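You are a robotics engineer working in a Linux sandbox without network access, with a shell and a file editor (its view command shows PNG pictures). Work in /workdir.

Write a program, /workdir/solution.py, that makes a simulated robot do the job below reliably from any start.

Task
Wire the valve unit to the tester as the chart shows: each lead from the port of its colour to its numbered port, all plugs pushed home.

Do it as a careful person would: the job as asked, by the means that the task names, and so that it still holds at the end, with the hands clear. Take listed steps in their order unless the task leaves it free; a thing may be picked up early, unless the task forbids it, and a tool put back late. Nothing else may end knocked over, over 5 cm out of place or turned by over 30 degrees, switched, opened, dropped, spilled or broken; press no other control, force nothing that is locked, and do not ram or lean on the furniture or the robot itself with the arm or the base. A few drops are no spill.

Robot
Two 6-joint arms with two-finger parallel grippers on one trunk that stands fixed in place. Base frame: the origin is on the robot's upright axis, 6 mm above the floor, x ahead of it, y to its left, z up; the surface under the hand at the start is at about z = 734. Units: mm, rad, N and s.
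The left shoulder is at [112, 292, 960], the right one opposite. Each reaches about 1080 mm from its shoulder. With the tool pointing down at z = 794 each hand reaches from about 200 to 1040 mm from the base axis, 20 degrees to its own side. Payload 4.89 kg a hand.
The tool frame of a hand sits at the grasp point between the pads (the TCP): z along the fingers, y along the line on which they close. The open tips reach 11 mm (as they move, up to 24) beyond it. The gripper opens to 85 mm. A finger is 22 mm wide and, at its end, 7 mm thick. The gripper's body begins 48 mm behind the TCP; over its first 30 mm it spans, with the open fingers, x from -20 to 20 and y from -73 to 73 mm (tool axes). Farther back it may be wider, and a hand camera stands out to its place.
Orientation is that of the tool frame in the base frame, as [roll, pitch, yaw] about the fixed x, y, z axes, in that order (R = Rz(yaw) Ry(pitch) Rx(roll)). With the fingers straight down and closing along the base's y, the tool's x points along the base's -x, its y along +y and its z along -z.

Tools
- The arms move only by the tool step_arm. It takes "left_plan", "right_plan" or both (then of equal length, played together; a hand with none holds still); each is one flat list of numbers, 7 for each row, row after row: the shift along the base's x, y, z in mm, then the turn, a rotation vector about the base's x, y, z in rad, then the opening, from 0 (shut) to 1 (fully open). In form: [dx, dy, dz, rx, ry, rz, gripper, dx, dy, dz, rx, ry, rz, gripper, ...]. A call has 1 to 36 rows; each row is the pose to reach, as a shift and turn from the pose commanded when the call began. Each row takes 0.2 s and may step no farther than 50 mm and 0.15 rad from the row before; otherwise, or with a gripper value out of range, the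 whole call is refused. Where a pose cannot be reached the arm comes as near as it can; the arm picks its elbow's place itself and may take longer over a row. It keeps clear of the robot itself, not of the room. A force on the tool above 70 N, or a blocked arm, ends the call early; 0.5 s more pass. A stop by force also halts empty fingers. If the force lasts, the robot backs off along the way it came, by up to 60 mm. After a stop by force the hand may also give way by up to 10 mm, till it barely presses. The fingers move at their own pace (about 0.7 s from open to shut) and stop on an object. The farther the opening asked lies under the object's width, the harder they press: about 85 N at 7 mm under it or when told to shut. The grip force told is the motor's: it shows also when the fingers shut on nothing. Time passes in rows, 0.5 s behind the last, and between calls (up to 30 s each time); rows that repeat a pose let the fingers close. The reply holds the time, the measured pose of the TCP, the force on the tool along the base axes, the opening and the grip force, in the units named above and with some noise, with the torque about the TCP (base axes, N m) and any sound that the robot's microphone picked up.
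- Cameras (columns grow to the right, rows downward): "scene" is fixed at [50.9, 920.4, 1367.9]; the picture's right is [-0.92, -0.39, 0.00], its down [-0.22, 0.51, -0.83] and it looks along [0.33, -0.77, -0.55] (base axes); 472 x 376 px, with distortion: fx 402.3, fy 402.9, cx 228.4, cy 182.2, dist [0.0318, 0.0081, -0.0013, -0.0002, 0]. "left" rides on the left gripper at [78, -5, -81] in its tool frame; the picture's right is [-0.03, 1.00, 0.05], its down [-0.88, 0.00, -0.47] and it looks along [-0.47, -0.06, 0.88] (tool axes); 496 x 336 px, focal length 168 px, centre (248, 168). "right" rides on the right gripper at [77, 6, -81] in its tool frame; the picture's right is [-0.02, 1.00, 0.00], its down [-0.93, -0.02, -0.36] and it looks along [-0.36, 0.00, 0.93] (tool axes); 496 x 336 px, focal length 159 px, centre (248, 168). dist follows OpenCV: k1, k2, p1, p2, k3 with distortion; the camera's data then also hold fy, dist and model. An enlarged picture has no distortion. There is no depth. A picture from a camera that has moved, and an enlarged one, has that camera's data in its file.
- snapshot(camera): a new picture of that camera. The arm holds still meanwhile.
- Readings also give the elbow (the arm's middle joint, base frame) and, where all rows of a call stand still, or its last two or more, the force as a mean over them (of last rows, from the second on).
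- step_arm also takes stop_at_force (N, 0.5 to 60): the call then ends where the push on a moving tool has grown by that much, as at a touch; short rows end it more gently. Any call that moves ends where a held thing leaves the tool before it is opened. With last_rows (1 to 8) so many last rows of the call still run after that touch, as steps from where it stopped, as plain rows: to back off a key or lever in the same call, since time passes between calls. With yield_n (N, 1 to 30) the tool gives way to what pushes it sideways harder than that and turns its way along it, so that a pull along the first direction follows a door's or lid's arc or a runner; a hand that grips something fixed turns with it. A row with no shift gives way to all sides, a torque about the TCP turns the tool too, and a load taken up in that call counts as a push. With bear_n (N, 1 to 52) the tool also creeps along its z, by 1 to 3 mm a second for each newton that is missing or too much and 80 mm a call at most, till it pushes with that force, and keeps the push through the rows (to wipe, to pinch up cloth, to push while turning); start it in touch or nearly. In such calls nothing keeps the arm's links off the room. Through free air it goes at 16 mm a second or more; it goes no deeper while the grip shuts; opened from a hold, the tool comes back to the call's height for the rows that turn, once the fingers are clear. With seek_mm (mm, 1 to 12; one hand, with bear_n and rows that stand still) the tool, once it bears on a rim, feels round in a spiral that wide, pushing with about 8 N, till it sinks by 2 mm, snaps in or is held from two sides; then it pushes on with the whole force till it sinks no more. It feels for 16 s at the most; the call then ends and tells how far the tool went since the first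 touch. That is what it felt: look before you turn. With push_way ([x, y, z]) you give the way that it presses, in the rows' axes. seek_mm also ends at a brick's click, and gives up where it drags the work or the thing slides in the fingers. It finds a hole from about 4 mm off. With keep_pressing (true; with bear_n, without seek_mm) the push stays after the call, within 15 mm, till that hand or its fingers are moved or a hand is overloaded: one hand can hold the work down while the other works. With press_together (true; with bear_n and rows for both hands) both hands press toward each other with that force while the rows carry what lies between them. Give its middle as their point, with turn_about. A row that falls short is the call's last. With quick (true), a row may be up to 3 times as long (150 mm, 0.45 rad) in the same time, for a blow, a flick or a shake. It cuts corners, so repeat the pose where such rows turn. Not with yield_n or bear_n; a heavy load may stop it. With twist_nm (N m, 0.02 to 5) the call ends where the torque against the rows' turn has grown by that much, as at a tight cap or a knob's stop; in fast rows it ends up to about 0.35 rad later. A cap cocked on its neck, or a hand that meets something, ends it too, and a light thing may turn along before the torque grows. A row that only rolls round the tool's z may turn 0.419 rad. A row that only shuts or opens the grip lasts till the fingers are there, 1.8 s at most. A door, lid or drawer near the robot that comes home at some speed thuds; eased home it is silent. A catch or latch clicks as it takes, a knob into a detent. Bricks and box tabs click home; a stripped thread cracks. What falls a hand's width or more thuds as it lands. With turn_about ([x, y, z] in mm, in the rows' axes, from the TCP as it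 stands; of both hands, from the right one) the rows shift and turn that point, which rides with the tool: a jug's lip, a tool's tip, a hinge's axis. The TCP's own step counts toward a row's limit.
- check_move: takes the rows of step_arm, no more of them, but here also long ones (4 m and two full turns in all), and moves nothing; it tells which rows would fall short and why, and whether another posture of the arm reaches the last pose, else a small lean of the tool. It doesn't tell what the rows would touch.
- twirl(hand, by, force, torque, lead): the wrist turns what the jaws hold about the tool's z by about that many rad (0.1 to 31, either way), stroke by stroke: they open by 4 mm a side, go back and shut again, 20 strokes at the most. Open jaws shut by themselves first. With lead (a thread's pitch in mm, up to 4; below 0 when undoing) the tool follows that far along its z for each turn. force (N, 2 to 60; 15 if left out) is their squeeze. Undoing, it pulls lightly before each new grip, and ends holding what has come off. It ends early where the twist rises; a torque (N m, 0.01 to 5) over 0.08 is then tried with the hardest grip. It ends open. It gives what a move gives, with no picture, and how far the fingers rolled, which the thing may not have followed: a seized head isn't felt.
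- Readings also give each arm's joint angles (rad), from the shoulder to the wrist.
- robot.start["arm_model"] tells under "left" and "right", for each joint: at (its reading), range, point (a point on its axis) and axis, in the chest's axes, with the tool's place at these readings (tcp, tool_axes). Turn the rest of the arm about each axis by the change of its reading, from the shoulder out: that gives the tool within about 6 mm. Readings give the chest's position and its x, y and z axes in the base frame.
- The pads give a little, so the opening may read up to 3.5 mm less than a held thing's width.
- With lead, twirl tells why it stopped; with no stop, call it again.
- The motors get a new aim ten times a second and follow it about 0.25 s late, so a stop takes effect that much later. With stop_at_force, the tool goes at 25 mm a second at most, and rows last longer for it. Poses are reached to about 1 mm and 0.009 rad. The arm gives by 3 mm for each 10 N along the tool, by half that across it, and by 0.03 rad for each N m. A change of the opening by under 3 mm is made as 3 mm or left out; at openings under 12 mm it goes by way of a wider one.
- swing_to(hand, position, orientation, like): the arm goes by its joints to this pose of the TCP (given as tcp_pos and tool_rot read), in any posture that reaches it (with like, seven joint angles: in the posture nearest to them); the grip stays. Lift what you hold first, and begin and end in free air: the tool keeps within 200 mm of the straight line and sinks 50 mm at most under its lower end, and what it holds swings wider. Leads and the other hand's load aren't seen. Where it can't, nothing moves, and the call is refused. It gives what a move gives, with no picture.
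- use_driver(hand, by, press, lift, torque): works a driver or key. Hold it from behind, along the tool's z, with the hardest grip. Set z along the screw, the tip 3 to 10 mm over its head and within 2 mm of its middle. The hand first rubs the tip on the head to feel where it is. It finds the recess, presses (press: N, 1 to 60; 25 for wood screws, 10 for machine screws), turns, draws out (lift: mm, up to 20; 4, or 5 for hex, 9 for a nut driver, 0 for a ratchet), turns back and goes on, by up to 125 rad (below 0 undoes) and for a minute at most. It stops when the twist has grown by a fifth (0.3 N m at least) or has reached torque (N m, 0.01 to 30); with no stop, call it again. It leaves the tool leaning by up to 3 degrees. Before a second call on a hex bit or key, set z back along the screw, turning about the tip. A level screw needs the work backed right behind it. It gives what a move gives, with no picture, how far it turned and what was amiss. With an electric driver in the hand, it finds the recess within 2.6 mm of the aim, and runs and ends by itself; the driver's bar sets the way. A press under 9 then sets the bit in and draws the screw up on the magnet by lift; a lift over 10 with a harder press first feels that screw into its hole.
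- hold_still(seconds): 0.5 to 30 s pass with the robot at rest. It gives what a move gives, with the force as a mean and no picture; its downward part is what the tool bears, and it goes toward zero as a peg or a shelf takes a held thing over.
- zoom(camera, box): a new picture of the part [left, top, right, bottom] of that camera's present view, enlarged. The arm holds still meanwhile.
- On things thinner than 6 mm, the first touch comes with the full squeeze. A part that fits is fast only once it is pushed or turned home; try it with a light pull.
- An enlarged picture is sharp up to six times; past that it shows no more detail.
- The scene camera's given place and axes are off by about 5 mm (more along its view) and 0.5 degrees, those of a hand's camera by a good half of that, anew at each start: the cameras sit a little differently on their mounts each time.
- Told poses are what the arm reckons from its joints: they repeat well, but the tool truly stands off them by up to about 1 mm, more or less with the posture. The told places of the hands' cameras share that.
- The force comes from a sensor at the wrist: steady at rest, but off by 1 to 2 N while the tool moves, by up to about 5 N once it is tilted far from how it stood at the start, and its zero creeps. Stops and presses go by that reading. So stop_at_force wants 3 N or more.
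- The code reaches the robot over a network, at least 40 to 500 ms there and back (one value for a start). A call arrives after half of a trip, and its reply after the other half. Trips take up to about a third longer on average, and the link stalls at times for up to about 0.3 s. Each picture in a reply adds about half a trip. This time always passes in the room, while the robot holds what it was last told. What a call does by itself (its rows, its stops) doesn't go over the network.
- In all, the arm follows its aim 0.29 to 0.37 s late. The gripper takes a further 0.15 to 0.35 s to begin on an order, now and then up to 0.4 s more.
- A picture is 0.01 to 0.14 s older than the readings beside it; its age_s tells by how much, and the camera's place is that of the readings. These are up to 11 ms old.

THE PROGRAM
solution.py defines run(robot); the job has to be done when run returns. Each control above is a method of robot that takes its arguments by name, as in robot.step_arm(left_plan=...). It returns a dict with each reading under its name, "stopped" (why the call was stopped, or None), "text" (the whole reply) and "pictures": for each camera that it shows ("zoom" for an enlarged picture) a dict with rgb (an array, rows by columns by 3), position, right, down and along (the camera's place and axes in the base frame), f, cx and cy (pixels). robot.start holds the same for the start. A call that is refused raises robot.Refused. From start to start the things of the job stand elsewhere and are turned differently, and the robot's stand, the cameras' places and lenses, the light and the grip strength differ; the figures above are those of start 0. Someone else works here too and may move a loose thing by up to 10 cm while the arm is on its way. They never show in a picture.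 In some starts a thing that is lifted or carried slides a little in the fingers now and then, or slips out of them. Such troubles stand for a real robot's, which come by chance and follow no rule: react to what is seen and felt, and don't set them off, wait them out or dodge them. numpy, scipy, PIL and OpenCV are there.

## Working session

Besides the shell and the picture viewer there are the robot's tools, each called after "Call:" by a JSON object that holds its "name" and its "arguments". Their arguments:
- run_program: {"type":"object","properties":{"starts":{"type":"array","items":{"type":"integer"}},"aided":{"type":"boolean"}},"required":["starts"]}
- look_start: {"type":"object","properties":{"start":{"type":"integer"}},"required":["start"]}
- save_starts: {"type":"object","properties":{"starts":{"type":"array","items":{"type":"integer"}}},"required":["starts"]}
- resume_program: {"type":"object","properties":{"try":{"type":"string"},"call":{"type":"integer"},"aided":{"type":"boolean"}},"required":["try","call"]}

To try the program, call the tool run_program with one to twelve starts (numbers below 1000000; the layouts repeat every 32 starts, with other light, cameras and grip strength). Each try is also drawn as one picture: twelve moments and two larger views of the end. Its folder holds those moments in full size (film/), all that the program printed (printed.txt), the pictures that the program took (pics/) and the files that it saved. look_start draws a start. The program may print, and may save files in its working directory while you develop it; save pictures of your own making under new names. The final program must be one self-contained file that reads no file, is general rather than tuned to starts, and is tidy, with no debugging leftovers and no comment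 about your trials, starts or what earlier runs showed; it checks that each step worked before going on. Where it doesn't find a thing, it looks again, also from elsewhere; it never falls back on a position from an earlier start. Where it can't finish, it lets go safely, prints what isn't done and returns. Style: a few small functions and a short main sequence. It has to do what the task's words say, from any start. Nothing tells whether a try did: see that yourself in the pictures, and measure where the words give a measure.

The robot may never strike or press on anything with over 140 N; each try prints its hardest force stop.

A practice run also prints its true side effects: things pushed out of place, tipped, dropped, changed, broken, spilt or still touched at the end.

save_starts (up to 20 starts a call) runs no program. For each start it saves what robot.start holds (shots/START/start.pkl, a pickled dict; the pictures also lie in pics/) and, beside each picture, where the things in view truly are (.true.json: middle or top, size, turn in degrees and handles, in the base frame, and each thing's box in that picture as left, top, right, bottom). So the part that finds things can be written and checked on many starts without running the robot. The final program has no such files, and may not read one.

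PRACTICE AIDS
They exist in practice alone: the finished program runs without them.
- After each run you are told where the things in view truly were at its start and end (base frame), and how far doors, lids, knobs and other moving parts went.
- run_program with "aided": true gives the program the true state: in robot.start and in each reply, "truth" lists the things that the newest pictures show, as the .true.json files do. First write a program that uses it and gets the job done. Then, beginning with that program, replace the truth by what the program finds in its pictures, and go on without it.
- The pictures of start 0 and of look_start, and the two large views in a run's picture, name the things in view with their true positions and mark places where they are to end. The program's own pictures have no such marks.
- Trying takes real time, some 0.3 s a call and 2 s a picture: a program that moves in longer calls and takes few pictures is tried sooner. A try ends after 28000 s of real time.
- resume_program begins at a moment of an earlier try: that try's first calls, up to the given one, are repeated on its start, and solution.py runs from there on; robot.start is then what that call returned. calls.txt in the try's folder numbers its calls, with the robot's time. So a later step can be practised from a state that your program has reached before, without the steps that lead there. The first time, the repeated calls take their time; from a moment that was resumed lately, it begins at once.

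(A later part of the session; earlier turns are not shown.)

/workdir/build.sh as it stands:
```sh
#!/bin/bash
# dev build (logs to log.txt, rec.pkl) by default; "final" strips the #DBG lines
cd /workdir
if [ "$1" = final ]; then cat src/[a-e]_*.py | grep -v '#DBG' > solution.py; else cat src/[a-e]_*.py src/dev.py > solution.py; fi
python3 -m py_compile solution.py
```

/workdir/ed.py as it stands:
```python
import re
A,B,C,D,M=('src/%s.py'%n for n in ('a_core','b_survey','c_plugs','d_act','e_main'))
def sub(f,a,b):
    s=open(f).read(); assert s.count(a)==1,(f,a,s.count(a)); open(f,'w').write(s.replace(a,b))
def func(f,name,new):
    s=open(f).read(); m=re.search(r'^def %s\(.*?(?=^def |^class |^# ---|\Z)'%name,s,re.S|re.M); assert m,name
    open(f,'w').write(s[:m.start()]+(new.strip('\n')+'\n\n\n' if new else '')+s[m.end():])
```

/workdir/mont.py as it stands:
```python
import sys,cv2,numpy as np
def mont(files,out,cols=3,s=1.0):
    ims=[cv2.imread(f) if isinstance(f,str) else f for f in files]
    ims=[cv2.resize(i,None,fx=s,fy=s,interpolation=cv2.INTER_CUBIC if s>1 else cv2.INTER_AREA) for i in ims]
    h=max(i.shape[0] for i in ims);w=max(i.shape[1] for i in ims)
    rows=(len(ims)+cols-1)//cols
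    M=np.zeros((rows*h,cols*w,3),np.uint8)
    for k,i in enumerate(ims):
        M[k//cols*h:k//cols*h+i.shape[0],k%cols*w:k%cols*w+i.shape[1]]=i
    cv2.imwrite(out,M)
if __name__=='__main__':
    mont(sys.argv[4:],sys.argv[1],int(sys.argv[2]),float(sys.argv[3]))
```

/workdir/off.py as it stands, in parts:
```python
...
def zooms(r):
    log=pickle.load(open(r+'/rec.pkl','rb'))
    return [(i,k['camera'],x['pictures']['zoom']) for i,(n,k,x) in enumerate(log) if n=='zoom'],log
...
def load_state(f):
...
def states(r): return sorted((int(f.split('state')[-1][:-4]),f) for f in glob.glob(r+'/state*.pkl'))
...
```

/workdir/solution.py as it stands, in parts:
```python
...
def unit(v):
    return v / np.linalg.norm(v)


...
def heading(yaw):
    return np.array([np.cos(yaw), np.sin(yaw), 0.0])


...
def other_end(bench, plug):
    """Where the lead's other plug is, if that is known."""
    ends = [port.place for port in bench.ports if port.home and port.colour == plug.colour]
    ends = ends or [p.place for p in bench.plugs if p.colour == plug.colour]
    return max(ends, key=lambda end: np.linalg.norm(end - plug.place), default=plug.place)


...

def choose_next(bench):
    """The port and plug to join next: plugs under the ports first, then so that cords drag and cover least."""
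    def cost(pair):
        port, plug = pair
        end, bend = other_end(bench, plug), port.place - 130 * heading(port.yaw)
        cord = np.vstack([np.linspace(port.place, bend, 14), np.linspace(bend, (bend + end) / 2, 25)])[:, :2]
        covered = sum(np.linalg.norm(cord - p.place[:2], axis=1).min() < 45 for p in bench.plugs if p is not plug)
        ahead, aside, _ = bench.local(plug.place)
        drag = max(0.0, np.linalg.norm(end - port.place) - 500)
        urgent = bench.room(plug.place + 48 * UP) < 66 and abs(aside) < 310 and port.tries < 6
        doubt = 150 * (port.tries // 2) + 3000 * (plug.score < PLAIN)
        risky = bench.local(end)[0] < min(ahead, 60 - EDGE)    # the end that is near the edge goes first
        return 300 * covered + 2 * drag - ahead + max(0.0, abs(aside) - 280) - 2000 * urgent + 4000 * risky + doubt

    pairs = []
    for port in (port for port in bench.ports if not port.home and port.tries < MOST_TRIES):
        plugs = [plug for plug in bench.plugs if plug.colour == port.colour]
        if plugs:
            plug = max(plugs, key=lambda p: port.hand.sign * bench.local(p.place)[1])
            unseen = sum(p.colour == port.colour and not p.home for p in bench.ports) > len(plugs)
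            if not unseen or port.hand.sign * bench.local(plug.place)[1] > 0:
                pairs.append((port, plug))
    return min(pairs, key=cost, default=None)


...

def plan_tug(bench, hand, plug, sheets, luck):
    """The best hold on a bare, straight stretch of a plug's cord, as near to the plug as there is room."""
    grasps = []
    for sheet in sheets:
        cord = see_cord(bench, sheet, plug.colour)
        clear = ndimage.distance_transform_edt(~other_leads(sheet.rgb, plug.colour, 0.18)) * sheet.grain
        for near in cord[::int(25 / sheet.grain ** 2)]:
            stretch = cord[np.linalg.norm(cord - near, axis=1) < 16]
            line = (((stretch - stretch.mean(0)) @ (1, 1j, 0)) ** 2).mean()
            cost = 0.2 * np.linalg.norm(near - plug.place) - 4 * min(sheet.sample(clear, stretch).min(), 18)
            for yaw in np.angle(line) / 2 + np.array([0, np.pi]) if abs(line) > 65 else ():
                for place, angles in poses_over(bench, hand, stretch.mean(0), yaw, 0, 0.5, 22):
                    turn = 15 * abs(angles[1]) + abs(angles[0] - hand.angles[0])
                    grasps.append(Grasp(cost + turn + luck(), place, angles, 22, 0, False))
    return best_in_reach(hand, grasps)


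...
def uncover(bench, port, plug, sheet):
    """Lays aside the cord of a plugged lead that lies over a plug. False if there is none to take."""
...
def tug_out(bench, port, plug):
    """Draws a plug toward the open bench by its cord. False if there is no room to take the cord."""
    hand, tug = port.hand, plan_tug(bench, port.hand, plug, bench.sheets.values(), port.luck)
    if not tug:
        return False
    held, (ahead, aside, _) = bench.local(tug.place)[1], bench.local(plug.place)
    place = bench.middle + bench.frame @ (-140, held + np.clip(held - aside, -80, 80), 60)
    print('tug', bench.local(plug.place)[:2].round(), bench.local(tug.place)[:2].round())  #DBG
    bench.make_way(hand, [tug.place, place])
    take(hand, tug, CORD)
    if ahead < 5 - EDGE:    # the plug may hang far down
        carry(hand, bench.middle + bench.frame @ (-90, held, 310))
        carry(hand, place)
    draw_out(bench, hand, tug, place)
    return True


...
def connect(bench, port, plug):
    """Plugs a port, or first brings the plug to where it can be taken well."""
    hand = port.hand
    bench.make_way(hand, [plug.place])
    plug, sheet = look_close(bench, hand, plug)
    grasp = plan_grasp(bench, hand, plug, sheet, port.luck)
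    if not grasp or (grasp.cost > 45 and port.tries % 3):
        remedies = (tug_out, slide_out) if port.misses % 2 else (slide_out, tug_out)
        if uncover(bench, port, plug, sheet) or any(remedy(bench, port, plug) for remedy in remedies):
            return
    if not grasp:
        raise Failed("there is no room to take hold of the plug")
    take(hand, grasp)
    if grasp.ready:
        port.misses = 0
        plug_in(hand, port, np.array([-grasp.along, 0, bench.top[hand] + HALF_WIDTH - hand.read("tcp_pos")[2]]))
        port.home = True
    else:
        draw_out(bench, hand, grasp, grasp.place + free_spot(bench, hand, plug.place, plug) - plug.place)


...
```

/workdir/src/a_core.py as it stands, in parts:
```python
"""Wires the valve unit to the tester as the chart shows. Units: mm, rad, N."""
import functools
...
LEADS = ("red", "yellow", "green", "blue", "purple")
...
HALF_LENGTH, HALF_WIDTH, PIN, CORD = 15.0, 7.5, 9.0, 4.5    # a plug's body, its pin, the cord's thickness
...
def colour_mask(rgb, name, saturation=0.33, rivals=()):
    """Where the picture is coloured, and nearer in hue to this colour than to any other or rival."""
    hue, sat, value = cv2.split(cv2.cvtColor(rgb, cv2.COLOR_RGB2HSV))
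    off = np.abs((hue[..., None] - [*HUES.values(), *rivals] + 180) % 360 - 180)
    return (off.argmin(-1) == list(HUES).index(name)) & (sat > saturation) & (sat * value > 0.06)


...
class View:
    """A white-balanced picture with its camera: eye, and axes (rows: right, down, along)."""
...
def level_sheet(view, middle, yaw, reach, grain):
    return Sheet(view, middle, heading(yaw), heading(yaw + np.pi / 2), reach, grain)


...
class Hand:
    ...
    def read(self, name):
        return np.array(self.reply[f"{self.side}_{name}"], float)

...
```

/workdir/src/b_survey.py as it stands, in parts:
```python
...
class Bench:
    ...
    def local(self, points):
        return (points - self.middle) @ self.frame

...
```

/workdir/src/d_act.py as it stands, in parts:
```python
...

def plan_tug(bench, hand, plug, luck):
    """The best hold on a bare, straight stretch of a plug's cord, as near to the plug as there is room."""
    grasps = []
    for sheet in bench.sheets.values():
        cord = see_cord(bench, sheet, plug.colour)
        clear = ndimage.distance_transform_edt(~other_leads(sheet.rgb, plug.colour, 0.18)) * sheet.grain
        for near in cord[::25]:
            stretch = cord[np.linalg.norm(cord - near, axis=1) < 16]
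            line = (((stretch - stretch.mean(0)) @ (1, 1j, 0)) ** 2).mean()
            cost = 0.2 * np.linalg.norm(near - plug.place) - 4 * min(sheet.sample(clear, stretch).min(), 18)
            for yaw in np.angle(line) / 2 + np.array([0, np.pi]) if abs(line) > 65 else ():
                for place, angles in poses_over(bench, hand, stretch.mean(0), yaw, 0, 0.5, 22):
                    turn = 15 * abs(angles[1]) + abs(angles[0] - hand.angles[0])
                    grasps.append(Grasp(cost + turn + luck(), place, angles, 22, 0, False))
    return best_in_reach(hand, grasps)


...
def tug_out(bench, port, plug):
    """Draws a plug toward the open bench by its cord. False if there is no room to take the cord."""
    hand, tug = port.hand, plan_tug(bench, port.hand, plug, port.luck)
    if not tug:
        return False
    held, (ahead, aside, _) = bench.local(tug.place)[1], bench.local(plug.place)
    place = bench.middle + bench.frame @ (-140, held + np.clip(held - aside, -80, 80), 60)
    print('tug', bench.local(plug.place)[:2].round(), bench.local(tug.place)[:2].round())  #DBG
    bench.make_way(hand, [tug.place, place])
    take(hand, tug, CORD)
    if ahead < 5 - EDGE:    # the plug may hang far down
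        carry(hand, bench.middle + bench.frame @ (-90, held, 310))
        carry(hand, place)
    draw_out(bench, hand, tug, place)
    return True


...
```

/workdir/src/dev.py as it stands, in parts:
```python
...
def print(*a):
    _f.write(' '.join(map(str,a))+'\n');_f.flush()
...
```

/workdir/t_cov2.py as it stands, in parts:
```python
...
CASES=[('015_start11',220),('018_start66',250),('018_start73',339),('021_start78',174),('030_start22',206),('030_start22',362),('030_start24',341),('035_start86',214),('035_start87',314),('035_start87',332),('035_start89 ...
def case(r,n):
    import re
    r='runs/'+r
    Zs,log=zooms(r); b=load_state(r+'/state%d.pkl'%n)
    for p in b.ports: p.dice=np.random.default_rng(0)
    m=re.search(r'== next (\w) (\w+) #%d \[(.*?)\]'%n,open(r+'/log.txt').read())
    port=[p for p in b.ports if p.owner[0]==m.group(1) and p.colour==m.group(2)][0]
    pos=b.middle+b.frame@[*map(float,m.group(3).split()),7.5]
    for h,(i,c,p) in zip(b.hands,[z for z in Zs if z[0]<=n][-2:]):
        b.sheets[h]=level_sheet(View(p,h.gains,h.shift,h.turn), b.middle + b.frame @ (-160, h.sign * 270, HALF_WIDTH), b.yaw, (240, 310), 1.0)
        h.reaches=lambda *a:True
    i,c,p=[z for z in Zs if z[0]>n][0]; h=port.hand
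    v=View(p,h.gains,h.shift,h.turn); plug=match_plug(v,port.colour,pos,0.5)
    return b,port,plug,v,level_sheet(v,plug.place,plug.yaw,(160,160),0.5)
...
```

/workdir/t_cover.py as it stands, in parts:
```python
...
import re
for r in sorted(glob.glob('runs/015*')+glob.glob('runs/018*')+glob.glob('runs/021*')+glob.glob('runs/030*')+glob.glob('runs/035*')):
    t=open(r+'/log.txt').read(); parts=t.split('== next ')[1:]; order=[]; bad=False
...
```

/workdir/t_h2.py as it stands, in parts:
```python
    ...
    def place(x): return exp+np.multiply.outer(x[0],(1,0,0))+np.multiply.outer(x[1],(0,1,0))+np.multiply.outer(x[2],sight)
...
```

View /workdir/sheets.png

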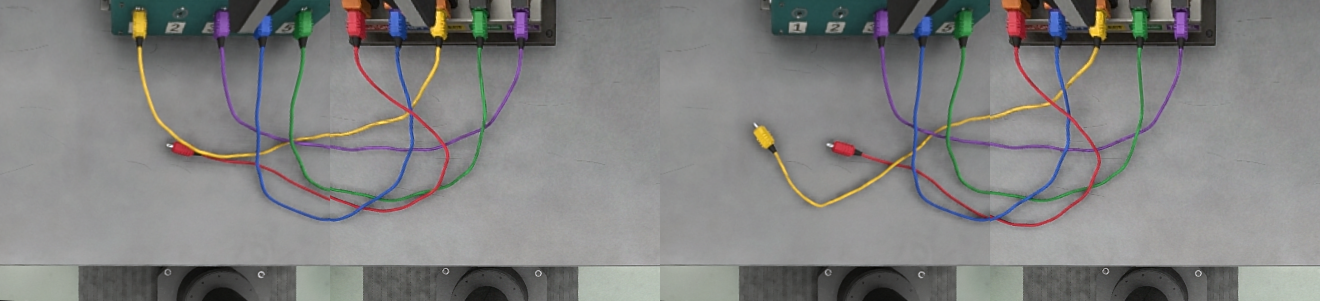

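```bash
cd /workdir && python3 - <<'EOF'
from ed import *
func(D,'uncover','')
sub(D,'uncover(bench, port, plug, sheet) or any(','any(')
sub(D,'def plan_tug(bench, hand, plug, sheets, luck):','def plan_tug(bench, hand, plug, luck):')
sub(D,'    for sheet in sheets:','    for sheet in bench.sheets.values():')
sub(D,'cord[::int(25 / sheet.grain ** 2)]','cord[::25]')
sub(D,'plug, bench.sheets.values(), port.luck)','plug, port.luck)')
EOF
cat > t_paths.py <<'EOF'
from off import *
import re
data=[]
for r in sorted(glob.glob('runs/018*')+glob.glob('runs/021*')+glob.glob('runs/030*')+glob.glob('runs/035*')):
    Zs,log=zooms(r); t=open(r+'/log.txt').read(); prev=None
    for n,f in states(r):
        b=load_state(f); home=[p.home for p in b.ports]
        line=re.search(r'== next \w \w+ #%d (.*)'%n,t).group(1)
        plugs=[(c,float(x),float(y)) for c,x,y in re.findall(r'(\w)\((-?\d+),(-?\d+)\|',line)]
        if prev:
            for p,a in zip(b.ports,prev[0]):
                if p.home and not a:
                    pts=[]
                    for h,(i,c,q) in zip(b.hands,[z for z in Zs if z[0]<=n][-2:]):
                        sh=level_sheet(View(q,h.gains,h.shift,h.turn), b.middle + b.frame @ (-175, h.sign * 230, HALF_WIDTH), b.yaw, (150, 230), 2.0)
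                        pts.append(b.local(sh.points[colour_mask(sh.rgb,p.colour)])[:,:2])
                    o=[x for x in b.ports if x.colour==p.colour and x is not p][0]
                    own=[np.array(x[1:]) for x in prev[1] if x[0]==p.colour[0]]
                    own.sort(key=lambda x:-p.hand.sign*x[1])
                    data.append(dict(r=r,n=n,owner=p.owner,colour=p.colour,port=b.local(p.place)[:2],seated=o.home,oport=b.local(o.place)[:2],own=own,pts=np.vstack(pts),plugs=prev[1]))
        prev=(home,plugs)
pickle.dump(data,open('paths.pkl','wb'))
ims=[]
for c in LEADS:
    row=[]
    for k in ('both','tester','valve unit'):
        im=np.zeros((165,460),np.float32); D=[d for d in data if d['colour']==c and (d['seated'] if k=='both' else not d['seated'] and d['owner']==k)]
        for d in D: im[np.clip((-d['pts'][:,0]/2).astype(int),0,164),np.clip((230-d['pts'][:,1]/2).astype(int),0,459)]+=1
        im=(255*(1-np.clip(im*0.35,0,1))).astype(np.uint8); im[::50]=150; im[:,30::50]=150
        cv2.putText(im,'%s %s %d'%(c,k,len(D)),(5,160),0,0.45,0); row.append(im)
    ims.append(np.hstack(row))
cv2.imwrite('paths.png',np.vstack(ims))
EOF
python3 t_paths.py
```

```text
(no output)
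```

View /workdir/paths.png

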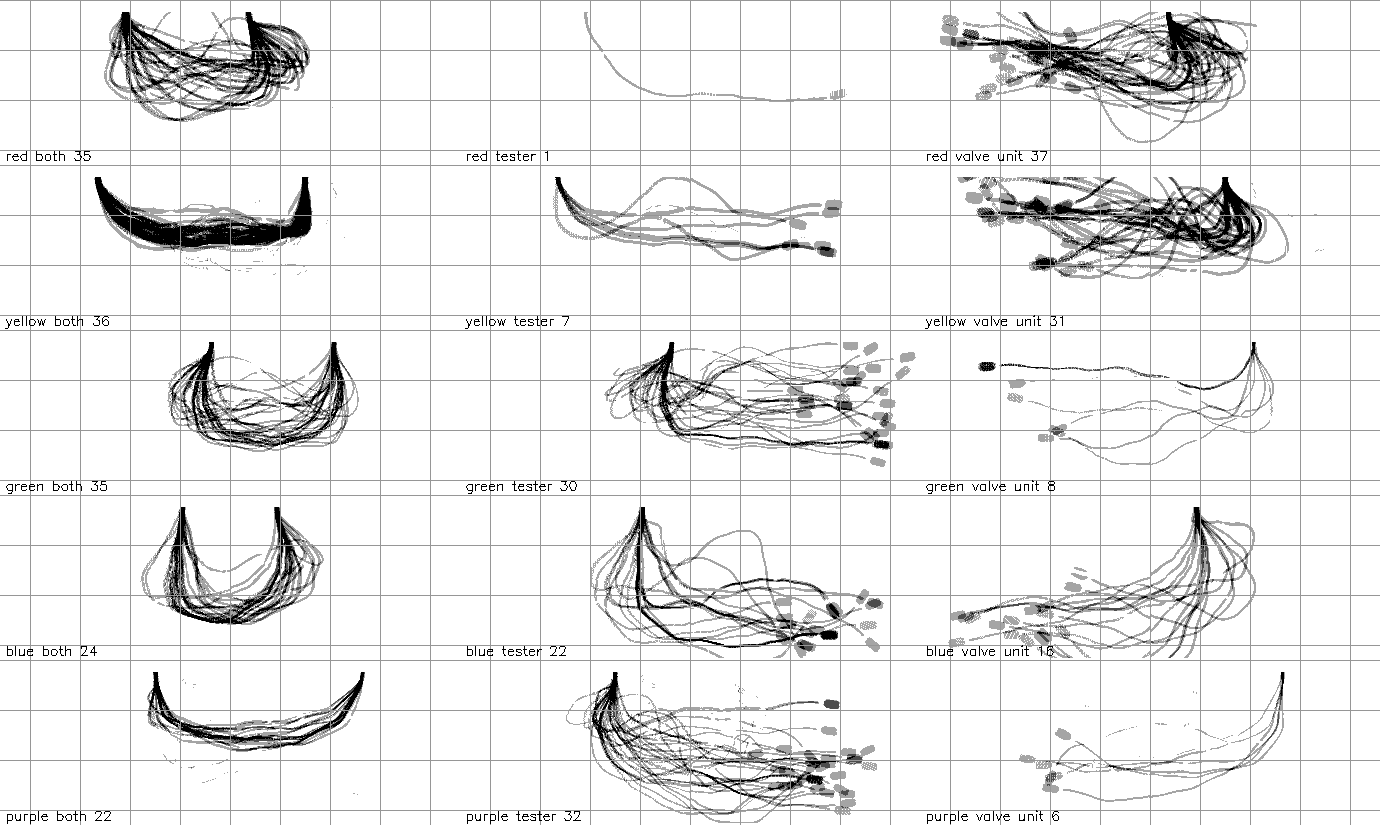

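```bash
cd /workdir && cat > t_paths2.py <<'EOF'
import pickle,numpy as np
np.set_printoptions(precision=2,suppress=True,linewidth=200)
R=[]
for d in pickle.load(open('paths.pkl','rb')):
    s=1 if d['owner']=='tester' else -1
    end=d['oport'] if d['seated'] else d['own'][-1]; bend=d['port']-(130,0)
    cord=np.vstack([np.linspace(d['port'],bend,14),np.linspace(bend,(bend+end)/2,25)])
    for c,x,y in d['plugs']:
        if c!=d['colour'][0] and s*y>0:
            R.append((np.linalg.norm(d['pts']-(x,y),axis=1).min(),s*(y-d['port'][1]),x,np.linalg.norm(cord-(x,y),axis=1).min()))
R=np.array(R); hit=R[:,0]<20
print(len(R),hit.sum(),'old flags',(R[:,3]<45).sum(),'of them hits',(hit&(R[:,3]<45)).sum())
E=[-300,-60,-30,0,30,60,90,120,600]
print('outboard',E)
for a,b in ((50,-60),(-60,-120),(-120,-180),(-180,-230),(-230,-400)):
    print((a,b),['%d/%d'%((hit&m).sum(),m.sum()) for m in [(R[:,1]>=u)&(R[:,1]<v)&(R[:,2]<a)&(R[:,2]>=b) for u,v in zip(E,E[1:])]])
EOF
python3 t_paths2.py
```

```text
759 15 old flags 20 of them hits 8
outboard [-300, -60, -30, 0, 30, 60, 90, 120, 600]
(50, -60) ['0/0', '1/3', '2/2', '0/0', '0/0', '0/1', '0/4', '0/26']
(-60, -120) ['1/3', '1/1', '0/0', '0/2', '0/5', '0/8', '0/14', '0/77']
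(-120, -180) ['4/6', '1/4', '0/1', '0/5', '0/9', '0/15', '1/11', '0/71']
(-180, -230) ['1/18', '2/10', '0/20', '0/11', '0/13', '0/14', '0/27', '1/98']
(-230, -400) ['0/8', '0/13', '0/13', '0/27', '0/23', '0/23', '0/29', '0/144']
```

```bash
cd /workdir && python3 - <<'EOF'
from ed import *
sub(C,'''        end, bend = other_end(bench, plug), port.place - 130 * heading(port.yaw)
        cord = np.vstack([np.linspace(port.place, bend, 14), np.linspace(bend, (bend + end) / 2, 25)])[:, :2]
        covered = sum(np.linalg.norm(cord - p.place[:2], axis=1).min() < 45 for p in bench.plugs if p is not plug)
        ahead, aside, _ = bench.local(plug.place)
''','''        end, (ahead, aside, _) = other_end(bench, plug), bench.local(plug.place)
        covered = sum(cover_risk(bench, port, p) for p in bench.plugs if p.colour != plug.colour)
''')
sub(C,'return 300 * covered','return 900 * covered')
sub(C,'''def choose_next(bench):''','''def cover_risk(bench, port, plug):
    """How likely (0 to 1) the cord from a port comes to lie on a loose plug: it curves toward the other unit."""
    ahead, aside, _ = bench.local(plug.place)
    inboard = -50 < port.hand.sign * aside < abs(bench.local(port.place)[1]) + 20
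    return inboard * np.interp(ahead, (-230, -200, -170), (0, 0.15, 1))


def choose_next(bench):''')
EOF
./build.sh final && awk 'length>120{print FILENAME": "FNR}' solution.py; rm -rf src_bak7; cp -r src src_bak7; ./build.sh; python3 - <<'EOF'
from t_cov2 import *
import off
for r,n in CASES[:4]+[('030_start54',79)]:
    b,port,plug,v,sheet=case(r,n); t=plan_tug(b,port.hand,plug,port.luck); print(r,b.local(plug.place)[:2].round(),b.local(t.place)[:2].round(),[round(float(cover_risk(b,p,plug)),2) for p in b.ports])
EOF
```

```text
grasp cost -23 [-1.12  0.    0.  ] 22 0 False
015_start11 [-197.  192.] [-180.   74.] [0.24, 0.24, 0.0, 0.0, 0.0, 0.0, 0.0, 0.0, 0.0, 0.0]
grasp cost -33 [1.32 0.   0.  ] 22 0 False
018_start66 [-185.  157.] [-192.  123.] [0.59, 0.59, 0.59, 0.0, 0.0, 0.0, 0.0, 0.0, 0.0, 0.0]
grasp cost -62 [1.45 0.   0.  ] 22 0 False
018_start73 [-264. -378.] [-254. -337.] [0.0, 0.0, 0.0, 0.0, 0.0, 0.0, 0.0, 0.0, 0.0, 0.0]
grasp cost -27 [-1.32  0.    0.  ] 22 0 False
021_start78 [-109.  194.] [-36. -11.] [1.0, 1.0, 0.0, 0.0, 0.0, 0.0, 0.0, 0.0, 0.0, 0.0]
grasp cost -33 [1.07 0.   0.  ] 22 0 False
030_start54 [-26. 201.] [-7. 13.] [1.0, 1.0, 0.0, 0.0, 0.0, 0.0, 0.0, 0.0, 0.0, 0.0]
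```

Call:
{"name": "run_program", "arguments": {"starts": [87,89,86,93,98,107,110,119]}}

```text
start 87: the program ran to its end; ended at 695 s after 349 calls; force stops 1, the hardest at 70 N; side effects: none; picture: runs/037_start87/film.png
truly, at the start (base frame, mm): red test lead middle [424.0, -41.0, 749.0]; red test plug middle [527.0, 253.0, 754.0], turned 65.0 degrees; red test plug middle [324.0, -339.0, 754.0], turned -14.0 degrees; blue test lead middle [376.0, 52.0, 749.0]; blue test plug middle [436.0, 358.0, 754.0], turned 42.0 degrees; blue test plug middle [372.0, -261.0, 754.0], turned -83.0 degrees; yellow test lead middle [659.0, 98.0, 749.0]; yellow test plug middle [670.0, 400.0, 754.0], turned 93.0 degrees; yellow test plug middle [607.0, -207.0, 754.0], turned -51.0 degrees; green test lead middle [424.0, -27.0, 750.0]; green test plug middle [438.0, 287.0, 754.0], turned -43.0 degrees; green test plug middle [411.0, -341.0, 754.0], turned -137.0 degrees; purple test lead middle [489.0, 64.0, 750.0]; purple test plug middle [505.0, 361.0, 754.0], turned -115.0 degrees; purple test plug middle [455.0, -228.0, 754.0], turned -40.0 degrees; lead chart middle [882.0, -43.0, 903.0], turned -114.0 degrees
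truly, at the end (base frame, mm): red test lead middle [506.0, 100.0, 771.0]; red test plug middle [672.0, 242.0, 802.0], turned -172.0 degrees; red test plug middle [640.0, -46.0, 802.0], turned -140.0 degrees; blue test lead middle [500.0, 58.0, 768.0]; blue test plug middle [661.0, 142.0, 802.0], turned 46.0 degrees; blue test plug middle [635.0, -96.0, 802.0], turned -175.0 degrees; yellow test lead middle [547.0, 99.0, 763.0]; yellow test plug middle [678.0, 291.0, 802.0], turned -171.0 degrees; yellow test plug middle [629.0, -146.0, 802.0], turned 49.0 degrees; green test lead middle [493.0, -36.0, 766.0]; green test plug middle [656.0, 93.0, 802.0], turned -6.0 degrees; green test plug middle [624.0, -196.0, 802.0], turned 150.0 degrees; purple test lead middle [529.0, -13.0, 766.0]; purple test plug middle [667.0, 192.0, 802.0], turned -12.0 degrees; purple test plug middle [618.0, -245.0, 802.0], turned 178.0 degrees

start 89: the program ran to its end; ended at 783 s after 407 calls; force stops 0; side effects: none; picture: runs/037_start89/film.png
truly, at the start (base frame, mm): red test lead middle [438.0, -7.0, 733.0]; red test plug middle [482.0, 295.0, 738.0], turned -99.0 degrees; red test plug middle [390.0, -309.0, 738.0], turned -80.0 degrees; blue test lead middle [376.0, -22.0, 734.0]; blue test plug middle [395.0, 273.0, 738.0], turned -91.0 degrees; blue test plug middle [279.0, -294.0, 738.0], turned -105.0 degrees; yellow test lead middle [471.0, 79.0, 735.0]; yellow test plug middle [469.0, 383.0, 738.0], turned -146.0 degrees; yellow test plug middle [508.0, -195.0, 738.0], turned -38.0 degrees; green test lead middle [480.0, 61.0, 733.0]; green test plug middle [500.0, 375.0, 738.0], turned 104.0 degrees; green test plug middle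 [461.0, -253.0, 738.0], turned 47.0 degrees; purple test lead middle [260.0, 9.0, 731.0]; purple test plug middle [286.0, 294.0, 738.0], turned -175.0 degrees; purple test plug middle [374.0, -255.0, 738.0], turned -37.0 degrees; lead chart middle [806.0, 89.0, 897.0], turned -99.0 degrees
truly, at the end (base frame, mm): red test lead middle [430.0, 100.0, 752.0]; red test plug middle [530.0, 313.0, 787.0], turned 160.0 degrees; red test plug middle [543.0, 24.0, 787.0], turned 86.0 degrees; blue test lead middle [415.0, 41.0, 754.0]; blue test plug middle [534.0, 214.0, 786.0], turned 10.0 degrees; blue test plug middle [545.0, -26.0, 787.0], turned 40.0 degrees; yellow test lead middle [420.0, 136.0, 754.0]; yellow test plug middle [528.0, 363.0, 786.0], turned 17.0 degrees; yellow test plug middle [547.0, -76.0, 786.0], turned 163.0 degrees; green test lead middle [412.0, 55.0, 749.0]; green test plug middle [536.0, 164.0, 786.0], turned 0.0 degrees; green test plug middle [549.0, -126.0, 786.0], turned 179.0 degrees; purple test lead middle [422.0, 34.0, 755.0]; purple test plug middle [532.0, 263.0, 787.0], turned 107.0 degrees; purple test plug middle [551.0, -176.0, 786.0], turned -173.0 degrees

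start 86: the program ran to its end; ended at 731 s after 388 calls; force stops 0; side effects: none; picture: runs/037_start86/film.png
truly, at the start (base frame, mm): red test lead middle [405.0, -89.0, 734.0]; red test plug middle [498.0, 200.0, 739.0], turned -68.0 degrees; red test plug middle [394.0, -385.0, 739.0], turned -89.0 degrees; blue test lead middle [295.0, 15.0, 734.0]; blue test plug middle [317.0, 316.0, 739.0], turned 146.0 degrees; blue test plug middle [283.0, -294.0, 739.0], turned -78.0 degrees; yellow test lead middle [519.0, -115.0, 734.0]; yellow test plug middle [570.0, 176.0, 739.0], turned -59.0 degrees; yellow test plug middle [526.0, -387.0, 739.0], turned -86.0 degrees; green test lead middle [368.0, -99.0, 734.0]; green test plug middle [414.0, 212.0, 739.0], turned -139.0 degrees; green test plug middle [324.0, -411.0, 739.0], turned -46.0 degrees; purple test lead middle [350.0, 40.0, 735.0]; purple test plug middle [426.0, 308.0, 739.0], turned -173.0 degrees; purple test plug middle [325.0, -268.0, 739.0], turned -48.0 degrees; lead chart middle [836.0, 2.0, 884.0], turned -89.0 degrees
truly, at the end (base frame, mm): red test lead middle [433.0, 26.0, 752.0]; red test plug middle [588.0, 189.0, 787.0], turned -3.0 degrees; red test plug middle [569.0, -100.0, 788.0], turned 134.0 degrees; blue test lead middle [419.0, -10.0, 755.0]; blue test plug middle [581.0, 89.0, 788.0], turned -20.0 degrees; blue test plug middle [565.0, -150.0, 788.0], turned -95.0 degrees; yellow test lead middle [466.0, 15.0, 751.0]; yellow test plug middle [591.0, 239.0, 787.0], turned -4.0 degrees; yellow test plug middle [562.0, -200.0, 788.0], turned 162.0 degrees; green test lead middle [423.0, -96.0, 752.0]; green test plug middle [578.0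, 40.0, 788.0], turned 28.0 degrees; green test plug middle [558.0, -250.0, 788.0], turned -23.0 degrees; purple test lead middle [452.0, -71.0, 759.0]; purple test plug middle [585.0, 139.0, 787.0], turned -5.0 degrees; purple test plug middle [555.0, -300.0, 788.0], turned 5.0 degrees

start 93: the program ran to its end; ended at 734 s after 399 calls; force stops 0; side effects: none; picture: runs/037_start93/film.png
truly, at the start (base frame, mm): red test lead middle [453.0, 49.0, 742.0]; red test plug middle [456.0, 325.0, 745.0], turned -138.0 degrees; red test plug middle [614.0, -203.0, 745.0], turned -32.0 degrees; blue test lead middle [329.0, 66.0, 739.0]; blue test plug middle [290.0, 343.0, 744.0], turned -58.0 degrees; yellow test lead middle [486.0, 46.0, 741.0]; yellow test plug middle [486.0, 329.0, 744.0], turned -133.0 degrees; yellow test plug middle [479.0, -235.0, 744.0], turned -46.0 degrees; green test lead middle [468.0, 91.0, 741.0]; green test plug middle [366.0, 388.0, 744.0], turned -101.0 degrees; green test plug middle [570.0, -206.0, 744.0], turned 85.0 degrees; purple test lead middle [437.0, 195.0, 741.0]; purple test plug middle [385.0, 504.0, 744.0], turned -125.0 degrees; purple test plug middle [495.0, -112.0, 745.0], turned -77.0 degrees; lead chart middle [830.0, 167.0, 901.0], turned -84.0 degrees
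truly, at the end (base frame, mm): red test lead middle [434.0, 154.0, 759.0]; red test plug middle [538.0, 361.0, 793.0], turned 120.0 degrees; red test plug middle [572.0, 73.0, 793.0], turned 164.0 degrees; blue test lead middle [415.0, 105.0, 759.0]; blue test plug middle [550.0, 262.0, 793.0], turned 22.0 degrees; blue test plug middle [578.0, 24.0, 793.0], turned 164.0 degrees; yellow test lead middle [450.0, 164.0, 759.0]; yellow test plug middle [532.0, 411.0, 793.0], turned 151.0 degrees; yellow test plug middle [584.0, -26.0, 792.0], turned -164.0 degrees; green test lead middle [450.0, 67.0, 756.0]; green test plug middle [556.0, 212.0, 792.0], turned 30.0 degrees; green test plug middle [590.0, -76.0, 792.0], turned 179.0 degrees; purple test lead middle [456.0, 94.0, 759.0]; purple test plug middle [544.0, 312.0, 793.0], turned 6.0 degrees; purple test plug middle [596.0, -125.0, 793.0], turned -170.0 degrees

start 98: the program ran to its end; ended at 703 s after 368 calls; force stops 0; side effects: none; picture: runs/037_start98/film.png
truly, at the start (base frame, mm): red test lead middle [441.0, 58.0, 746.0]; red test plug middle [494.0, 351.0, 750.0], turned -135.0 degrees; red test plug middle [340.0, -227.0, 750.0], turned 159.0 degrees; blue test lead middle [404.0, -143.0, 745.0]; blue test plug middle [397.0, 163.0, 750.0], turned -59.0 degrees; blue test plug middle [437.0, -436.0, 750.0], turned -56.0 degrees; yellow test lead middle [480.0, -78.0, 745.0]; yellow test plug middle [557.0, 223.0, 750.0], turned 120.0 degrees; yellow test plug middle [496.0, -385.0, 750.0], turned -19.0 degrees; green test lead middle [433.0, 8.0, 745.0]; green test plug middle [431.0, 323.0, 750.0], turned -136.0 degrees; green test plug middle [438.0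, -306.0, 750.0], turned -41.0 degrees; purple test lead middle [333.0, -2.0, 745.0]; purple test plug middle [306.0, 294.0, 750.0], turned -127.0 degrees; purple test plug middle [258.0, -300.0, 750.0], turned -61.0 degrees; lead chart middle [834.0, -48.0, 907.0], turned -85.0 degrees
truly, at the end (base frame, mm): red test lead middle [423.0, 93.0, 762.0]; red test plug middle [572.0, 218.0, 798.0], turned -47.0 degrees; red test plug middle [559.0, -72.0, 798.0], turned 155.0 degrees; blue test lead middle [429.0, -53.0, 766.0]; blue test plug middle [567.0, 118.0, 799.0], turned 161.0 degrees; blue test plug middle [557.0, -122.0, 798.0], turned 103.0 degrees; yellow test lead middle [453.0, 47.0, 762.0]; yellow test plug middle [574.0, 268.0, 798.0], turned -2.0 degrees; yellow test plug middle [555.0, -171.0, 798.0], turned -169.0 degrees; green test lead middle [420.0, -62.0, 766.0]; green test plug middle [565.0, 68.0, 798.0], turned -7.0 degrees; green test plug middle [553.0, -221.0, 798.0], turned 158.0 degrees; purple test lead middle [437.0, -40.0, 771.0]; purple test plug middle [569.0, 168.0, 798.0], turned 5.0 degrees; purple test plug middle [550.0, -271.0, 798.0], turned 116.0 degrees

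start 107: the program ran to its end; ended at 689 s after 364 calls; force stops 0; side effects: none; picture: runs/037_start107/film.png
truly, at the start (base frame, mm): red test lead middle [635.0, 135.0, 751.0]; red test plug middle [692.0, 425.0, 756.0], turned -54.0 degrees; red test plug middle [584.0, -162.0, 756.0], turned -178.0 degrees; blue test lead middle [450.0, 174.0, 751.0]; blue test plug middle [426.0, 446.0, 756.0], turned -86.0 degrees; blue test plug middle [499.0, -119.0, 756.0], turned -70.0 degrees; yellow test lead middle [677.0, -42.0, 753.0]; yellow test plug middle [685.0, 249.0, 756.0], turned -133.0 degrees; yellow test plug middle [707.0, -338.0, 756.0], turned -27.0 degrees; green test lead middle [647.0, 22.0, 753.0]; green test plug middle [554.0, 303.0, 756.0], turned -34.0 degrees; green test plug middle [730.0, -271.0, 756.0], turned -61.0 degrees; purple test lead middle [532.0, -17.0, 751.0]; purple test plug middle [497.0, 295.0, 756.0], turned -159.0 degrees; purple test plug middle [570.0, -330.0, 756.0], turned -32.0 degrees
truly, at the end (base frame, mm): red test lead middle [568.0, 165.0, 771.0]; red test plug middle [695.0, 310.0, 804.0], turned -55.0 degrees; red test plug middle [723.0, 21.0, 804.0], turned -157.0 degrees; blue test lead middle [561.0, 81.0, 770.0]; blue test plug middle [705.0, 210.0, 804.0], turned 12.0 degrees; blue test plug middle [728.0, -29.0, 804.0], turned 119.0 degrees; yellow test lead middle [620.0, 102.0, 775.0]; yellow test plug middle [690.0, 359.0, 804.0], turned -170.0 degrees; yellow test plug middle [733.0, -79.0, 804.0], turned -137.0 degrees; green test lead middle [594.0, 44.0, 767.0]; green test plug middle [710.0, 160.0, 804.0], turned 72.0 degrees; green test plug middle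 [738.0, -128.0, 804.0], turned -175.0 degrees; purple test lead middle [601.0, 30.0, 774.0]; purple test plug middle [700.0, 260.0, 804.0], turned 176.0 degrees; purple test plug middle [742.0, -178.0, 804.0], turned 125.0 degrees

start 110: the program ran to its end; ended at 773 s after 396 calls; force stops 0; side effects: none; picture: runs/037_start110/film.png
truly, at the start (base frame, mm): red test lead middle [548.0, -60.0, 737.0]; red test plug middle [563.0, 255.0, 742.0], turned -35.0 degrees; red test plug middle [533.0, -374.0, 742.0], turned -40.0 degrees; blue test lead middle [340.0, 117.0, 737.0]; blue test plug middle [392.0, 411.0, 742.0], turned -80.0 degrees; blue test plug middle [269.0, -177.0, 742.0], turned -109.0 degrees; yellow test lead middle [477.0, 148.0, 738.0]; yellow test plug middle [626.0, 406.0, 742.0], turned -158.0 degrees; yellow test plug middle [475.0, -148.0, 742.0], turned -45.0 degrees; green test lead middle [525.0, 122.0, 737.0]; green test plug middle [535.0, 430.0, 742.0], turned -122.0 degrees; green test plug middle [525.0, -190.0, 742.0], turned -64.0 degrees; purple test lead middle [318.0, 37.0, 737.0]; purple test plug middle [311.0, 320.0, 742.0], turned -129.0 degrees; purple test plug middle [297.0, -238.0, 742.0], turned -47.0 degrees; lead chart middle [803.0, -94.0, 899.0], turned -100.0 degrees
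truly, at the end (base frame, mm): red test lead middle [479.0, 70.0, 760.0]; red test plug middle [586.0, 267.0, 790.0], turned -116.0 degrees; red test plug middle [569.0, -23.0, 790.0], turned 46.0 degrees; blue test lead middle [424.0, 79.0, 757.0]; blue test plug middle [580.0, 167.0, 790.0], turned 24.0 degrees; blue test plug middle [566.0, -73.0, 790.0], turned 10.0 degrees; yellow test lead middle [458.0, 101.0, 755.0]; yellow test plug middle [589.0, 317.0, 790.0], turned -21.0 degrees; yellow test plug middle [563.0, -122.0, 790.0], turned -175.0 degrees; green test lead middle [449.0, 30.0, 758.0]; green test plug middle [577.0, 117.0, 790.0], turned 84.0 degrees; green test plug middle [560.0, -172.0, 790.0], turned -94.0 degrees; purple test lead middle [451.0, 8.0, 767.0]; purple test plug middle [583.0, 217.0, 790.0], turned 60.0 degrees; purple test plug middle [557.0, -222.0, 791.0], turned 1.0 degrees

start 119: the program ran to its end; ended at 665 s after 334 calls; force stops 0; side effects: none; picture: runs/037_start119/film.png
truly, at the start (base frame, mm): red test lead middle [424.0, -41.0, 749.0]; red test plug middle [527.0, 253.0, 754.0], turned 68.0 degrees; red test plug middle [324.0, -339.0, 754.0], turned -19.0 degrees; blue test lead middle [375.0, 53.0, 749.0]; blue test plug middle [436.0, 359.0, 754.0], turned 18.0 degrees; blue test plug middle [370.0, -259.0, 754.0], turned -83.0 degrees; yellow test lead middle [659.0, 97.0, 749.0]; yellow test plug middle [670.0, 399.0, 754.0], turned 88.0 degrees; yellow test plug middle [607.0, -208.0, 754.0], turned -51.0 degrees; green test lead middle [424.0, -27.0, 750.0]; green test plug middle [438.0, 286.0, 754.0], turned -42.0 degrees; green test plug middle [411.0, -341.0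, 754.0], turned -139.0 degrees; purple test lead middle [490.0, 64.0, 750.0]; purple test plug middle [505.0, 358.0, 754.0], turned -114.0 degrees; purple test plug middle [455.0, -228.0, 754.0], turned -43.0 degrees; lead chart middle [882.0, -43.0, 903.0], turned -114.0 degrees
truly, at the end (base frame, mm): red test lead middle [507.0, 96.0, 771.0]; red test plug middle [673.0, 241.0, 802.0], turned -33.0 degrees; red test plug middle [640.0, -47.0, 802.0], turned 97.0 degrees; blue test lead middle [501.0, 58.0, 768.0]; blue test plug middle [661.0, 142.0, 802.0], turned 36.0 degrees; blue test plug middle [635.0, -96.0, 802.0], turned 168.0 degrees; yellow test lead middle [544.0, 97.0, 764.0]; yellow test plug middle [678.0, 291.0, 802.0], turned -152.0 degrees; yellow test plug middle [629.0, -146.0, 802.0], turned 168.0 degrees; green test lead middle [493.0, -37.0, 767.0]; green test plug middle [656.0, 92.0, 802.0], turned -9.0 degrees; green test plug middle [624.0, -196.0, 802.0], turned 154.0 degrees; purple test lead middle [529.0, -13.0, 767.0]; purple test plug middle [667.0, 192.0, 802.0], turned 30.0 degrees; purple test plug middle [618.0, -246.0, 802.0], turned 171.0 degrees
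```

```bash
cd /workdir && python3 lg.py runs/037_start87 | head -80; grep -B3 "passed its limit" runs/037_start87/log.txt | cut -c1-400
```

```text
### runs/037_start87 

 v yellow #64 [-21. -228.] grasp cost 0 [-0.11 0. 0.] 0 0 False; slide [-63.31 4.83 0.] [0.49 0.02 -0.83]

 v yellow #79 [-52. -228.] grasp cost 26 [-1.78 0. 0.25] 21.0 -3 False; gap 16.8; draw out [-96. -211.]
ok:tp24 ok:tg24 ok:vb24 ok:tb24 ok:vy24 ok:vp24 ok:vg24 ok:vr24 ok:tr24 ok:ty24 All five leads are wired as the chart shows.
 inspect x1 last: -0.8/0.53 -0.5/0.51 -0.2/0.52 -0.0/0.55 -0.0/0.48 -0.0/0.54 0.2/0.59 -0.0/0.60 -0.0/0.57 -0.2/0.56
  #70 F6 106.2 r [607.9, -203.2, 786.2] [-3.142, 0.0, 3.032] [-0.4, -0.1, 0.5] 0.0 28.1  
  #71 F 108.2 r [607.8, -203.2, 784.8] [-3.142, 0.002, 3.032] [0.6, -1.1, 6.9] 0.0 24.8  
slide [-63.31   4.83   0.  ] [ 0.49  0.02 -0.83]
  #72 F 112.0 r [579.7, -197.8, 784.9] [-3.142, -0.002, 3.032] [-0.1, 0.2, 0.6] 0.0 24.7 stopped in row 16 (right hand): the force on the tool passed its limit at 70 N (the readin {'stops so far': '1, the hardest at 70 N'}
```

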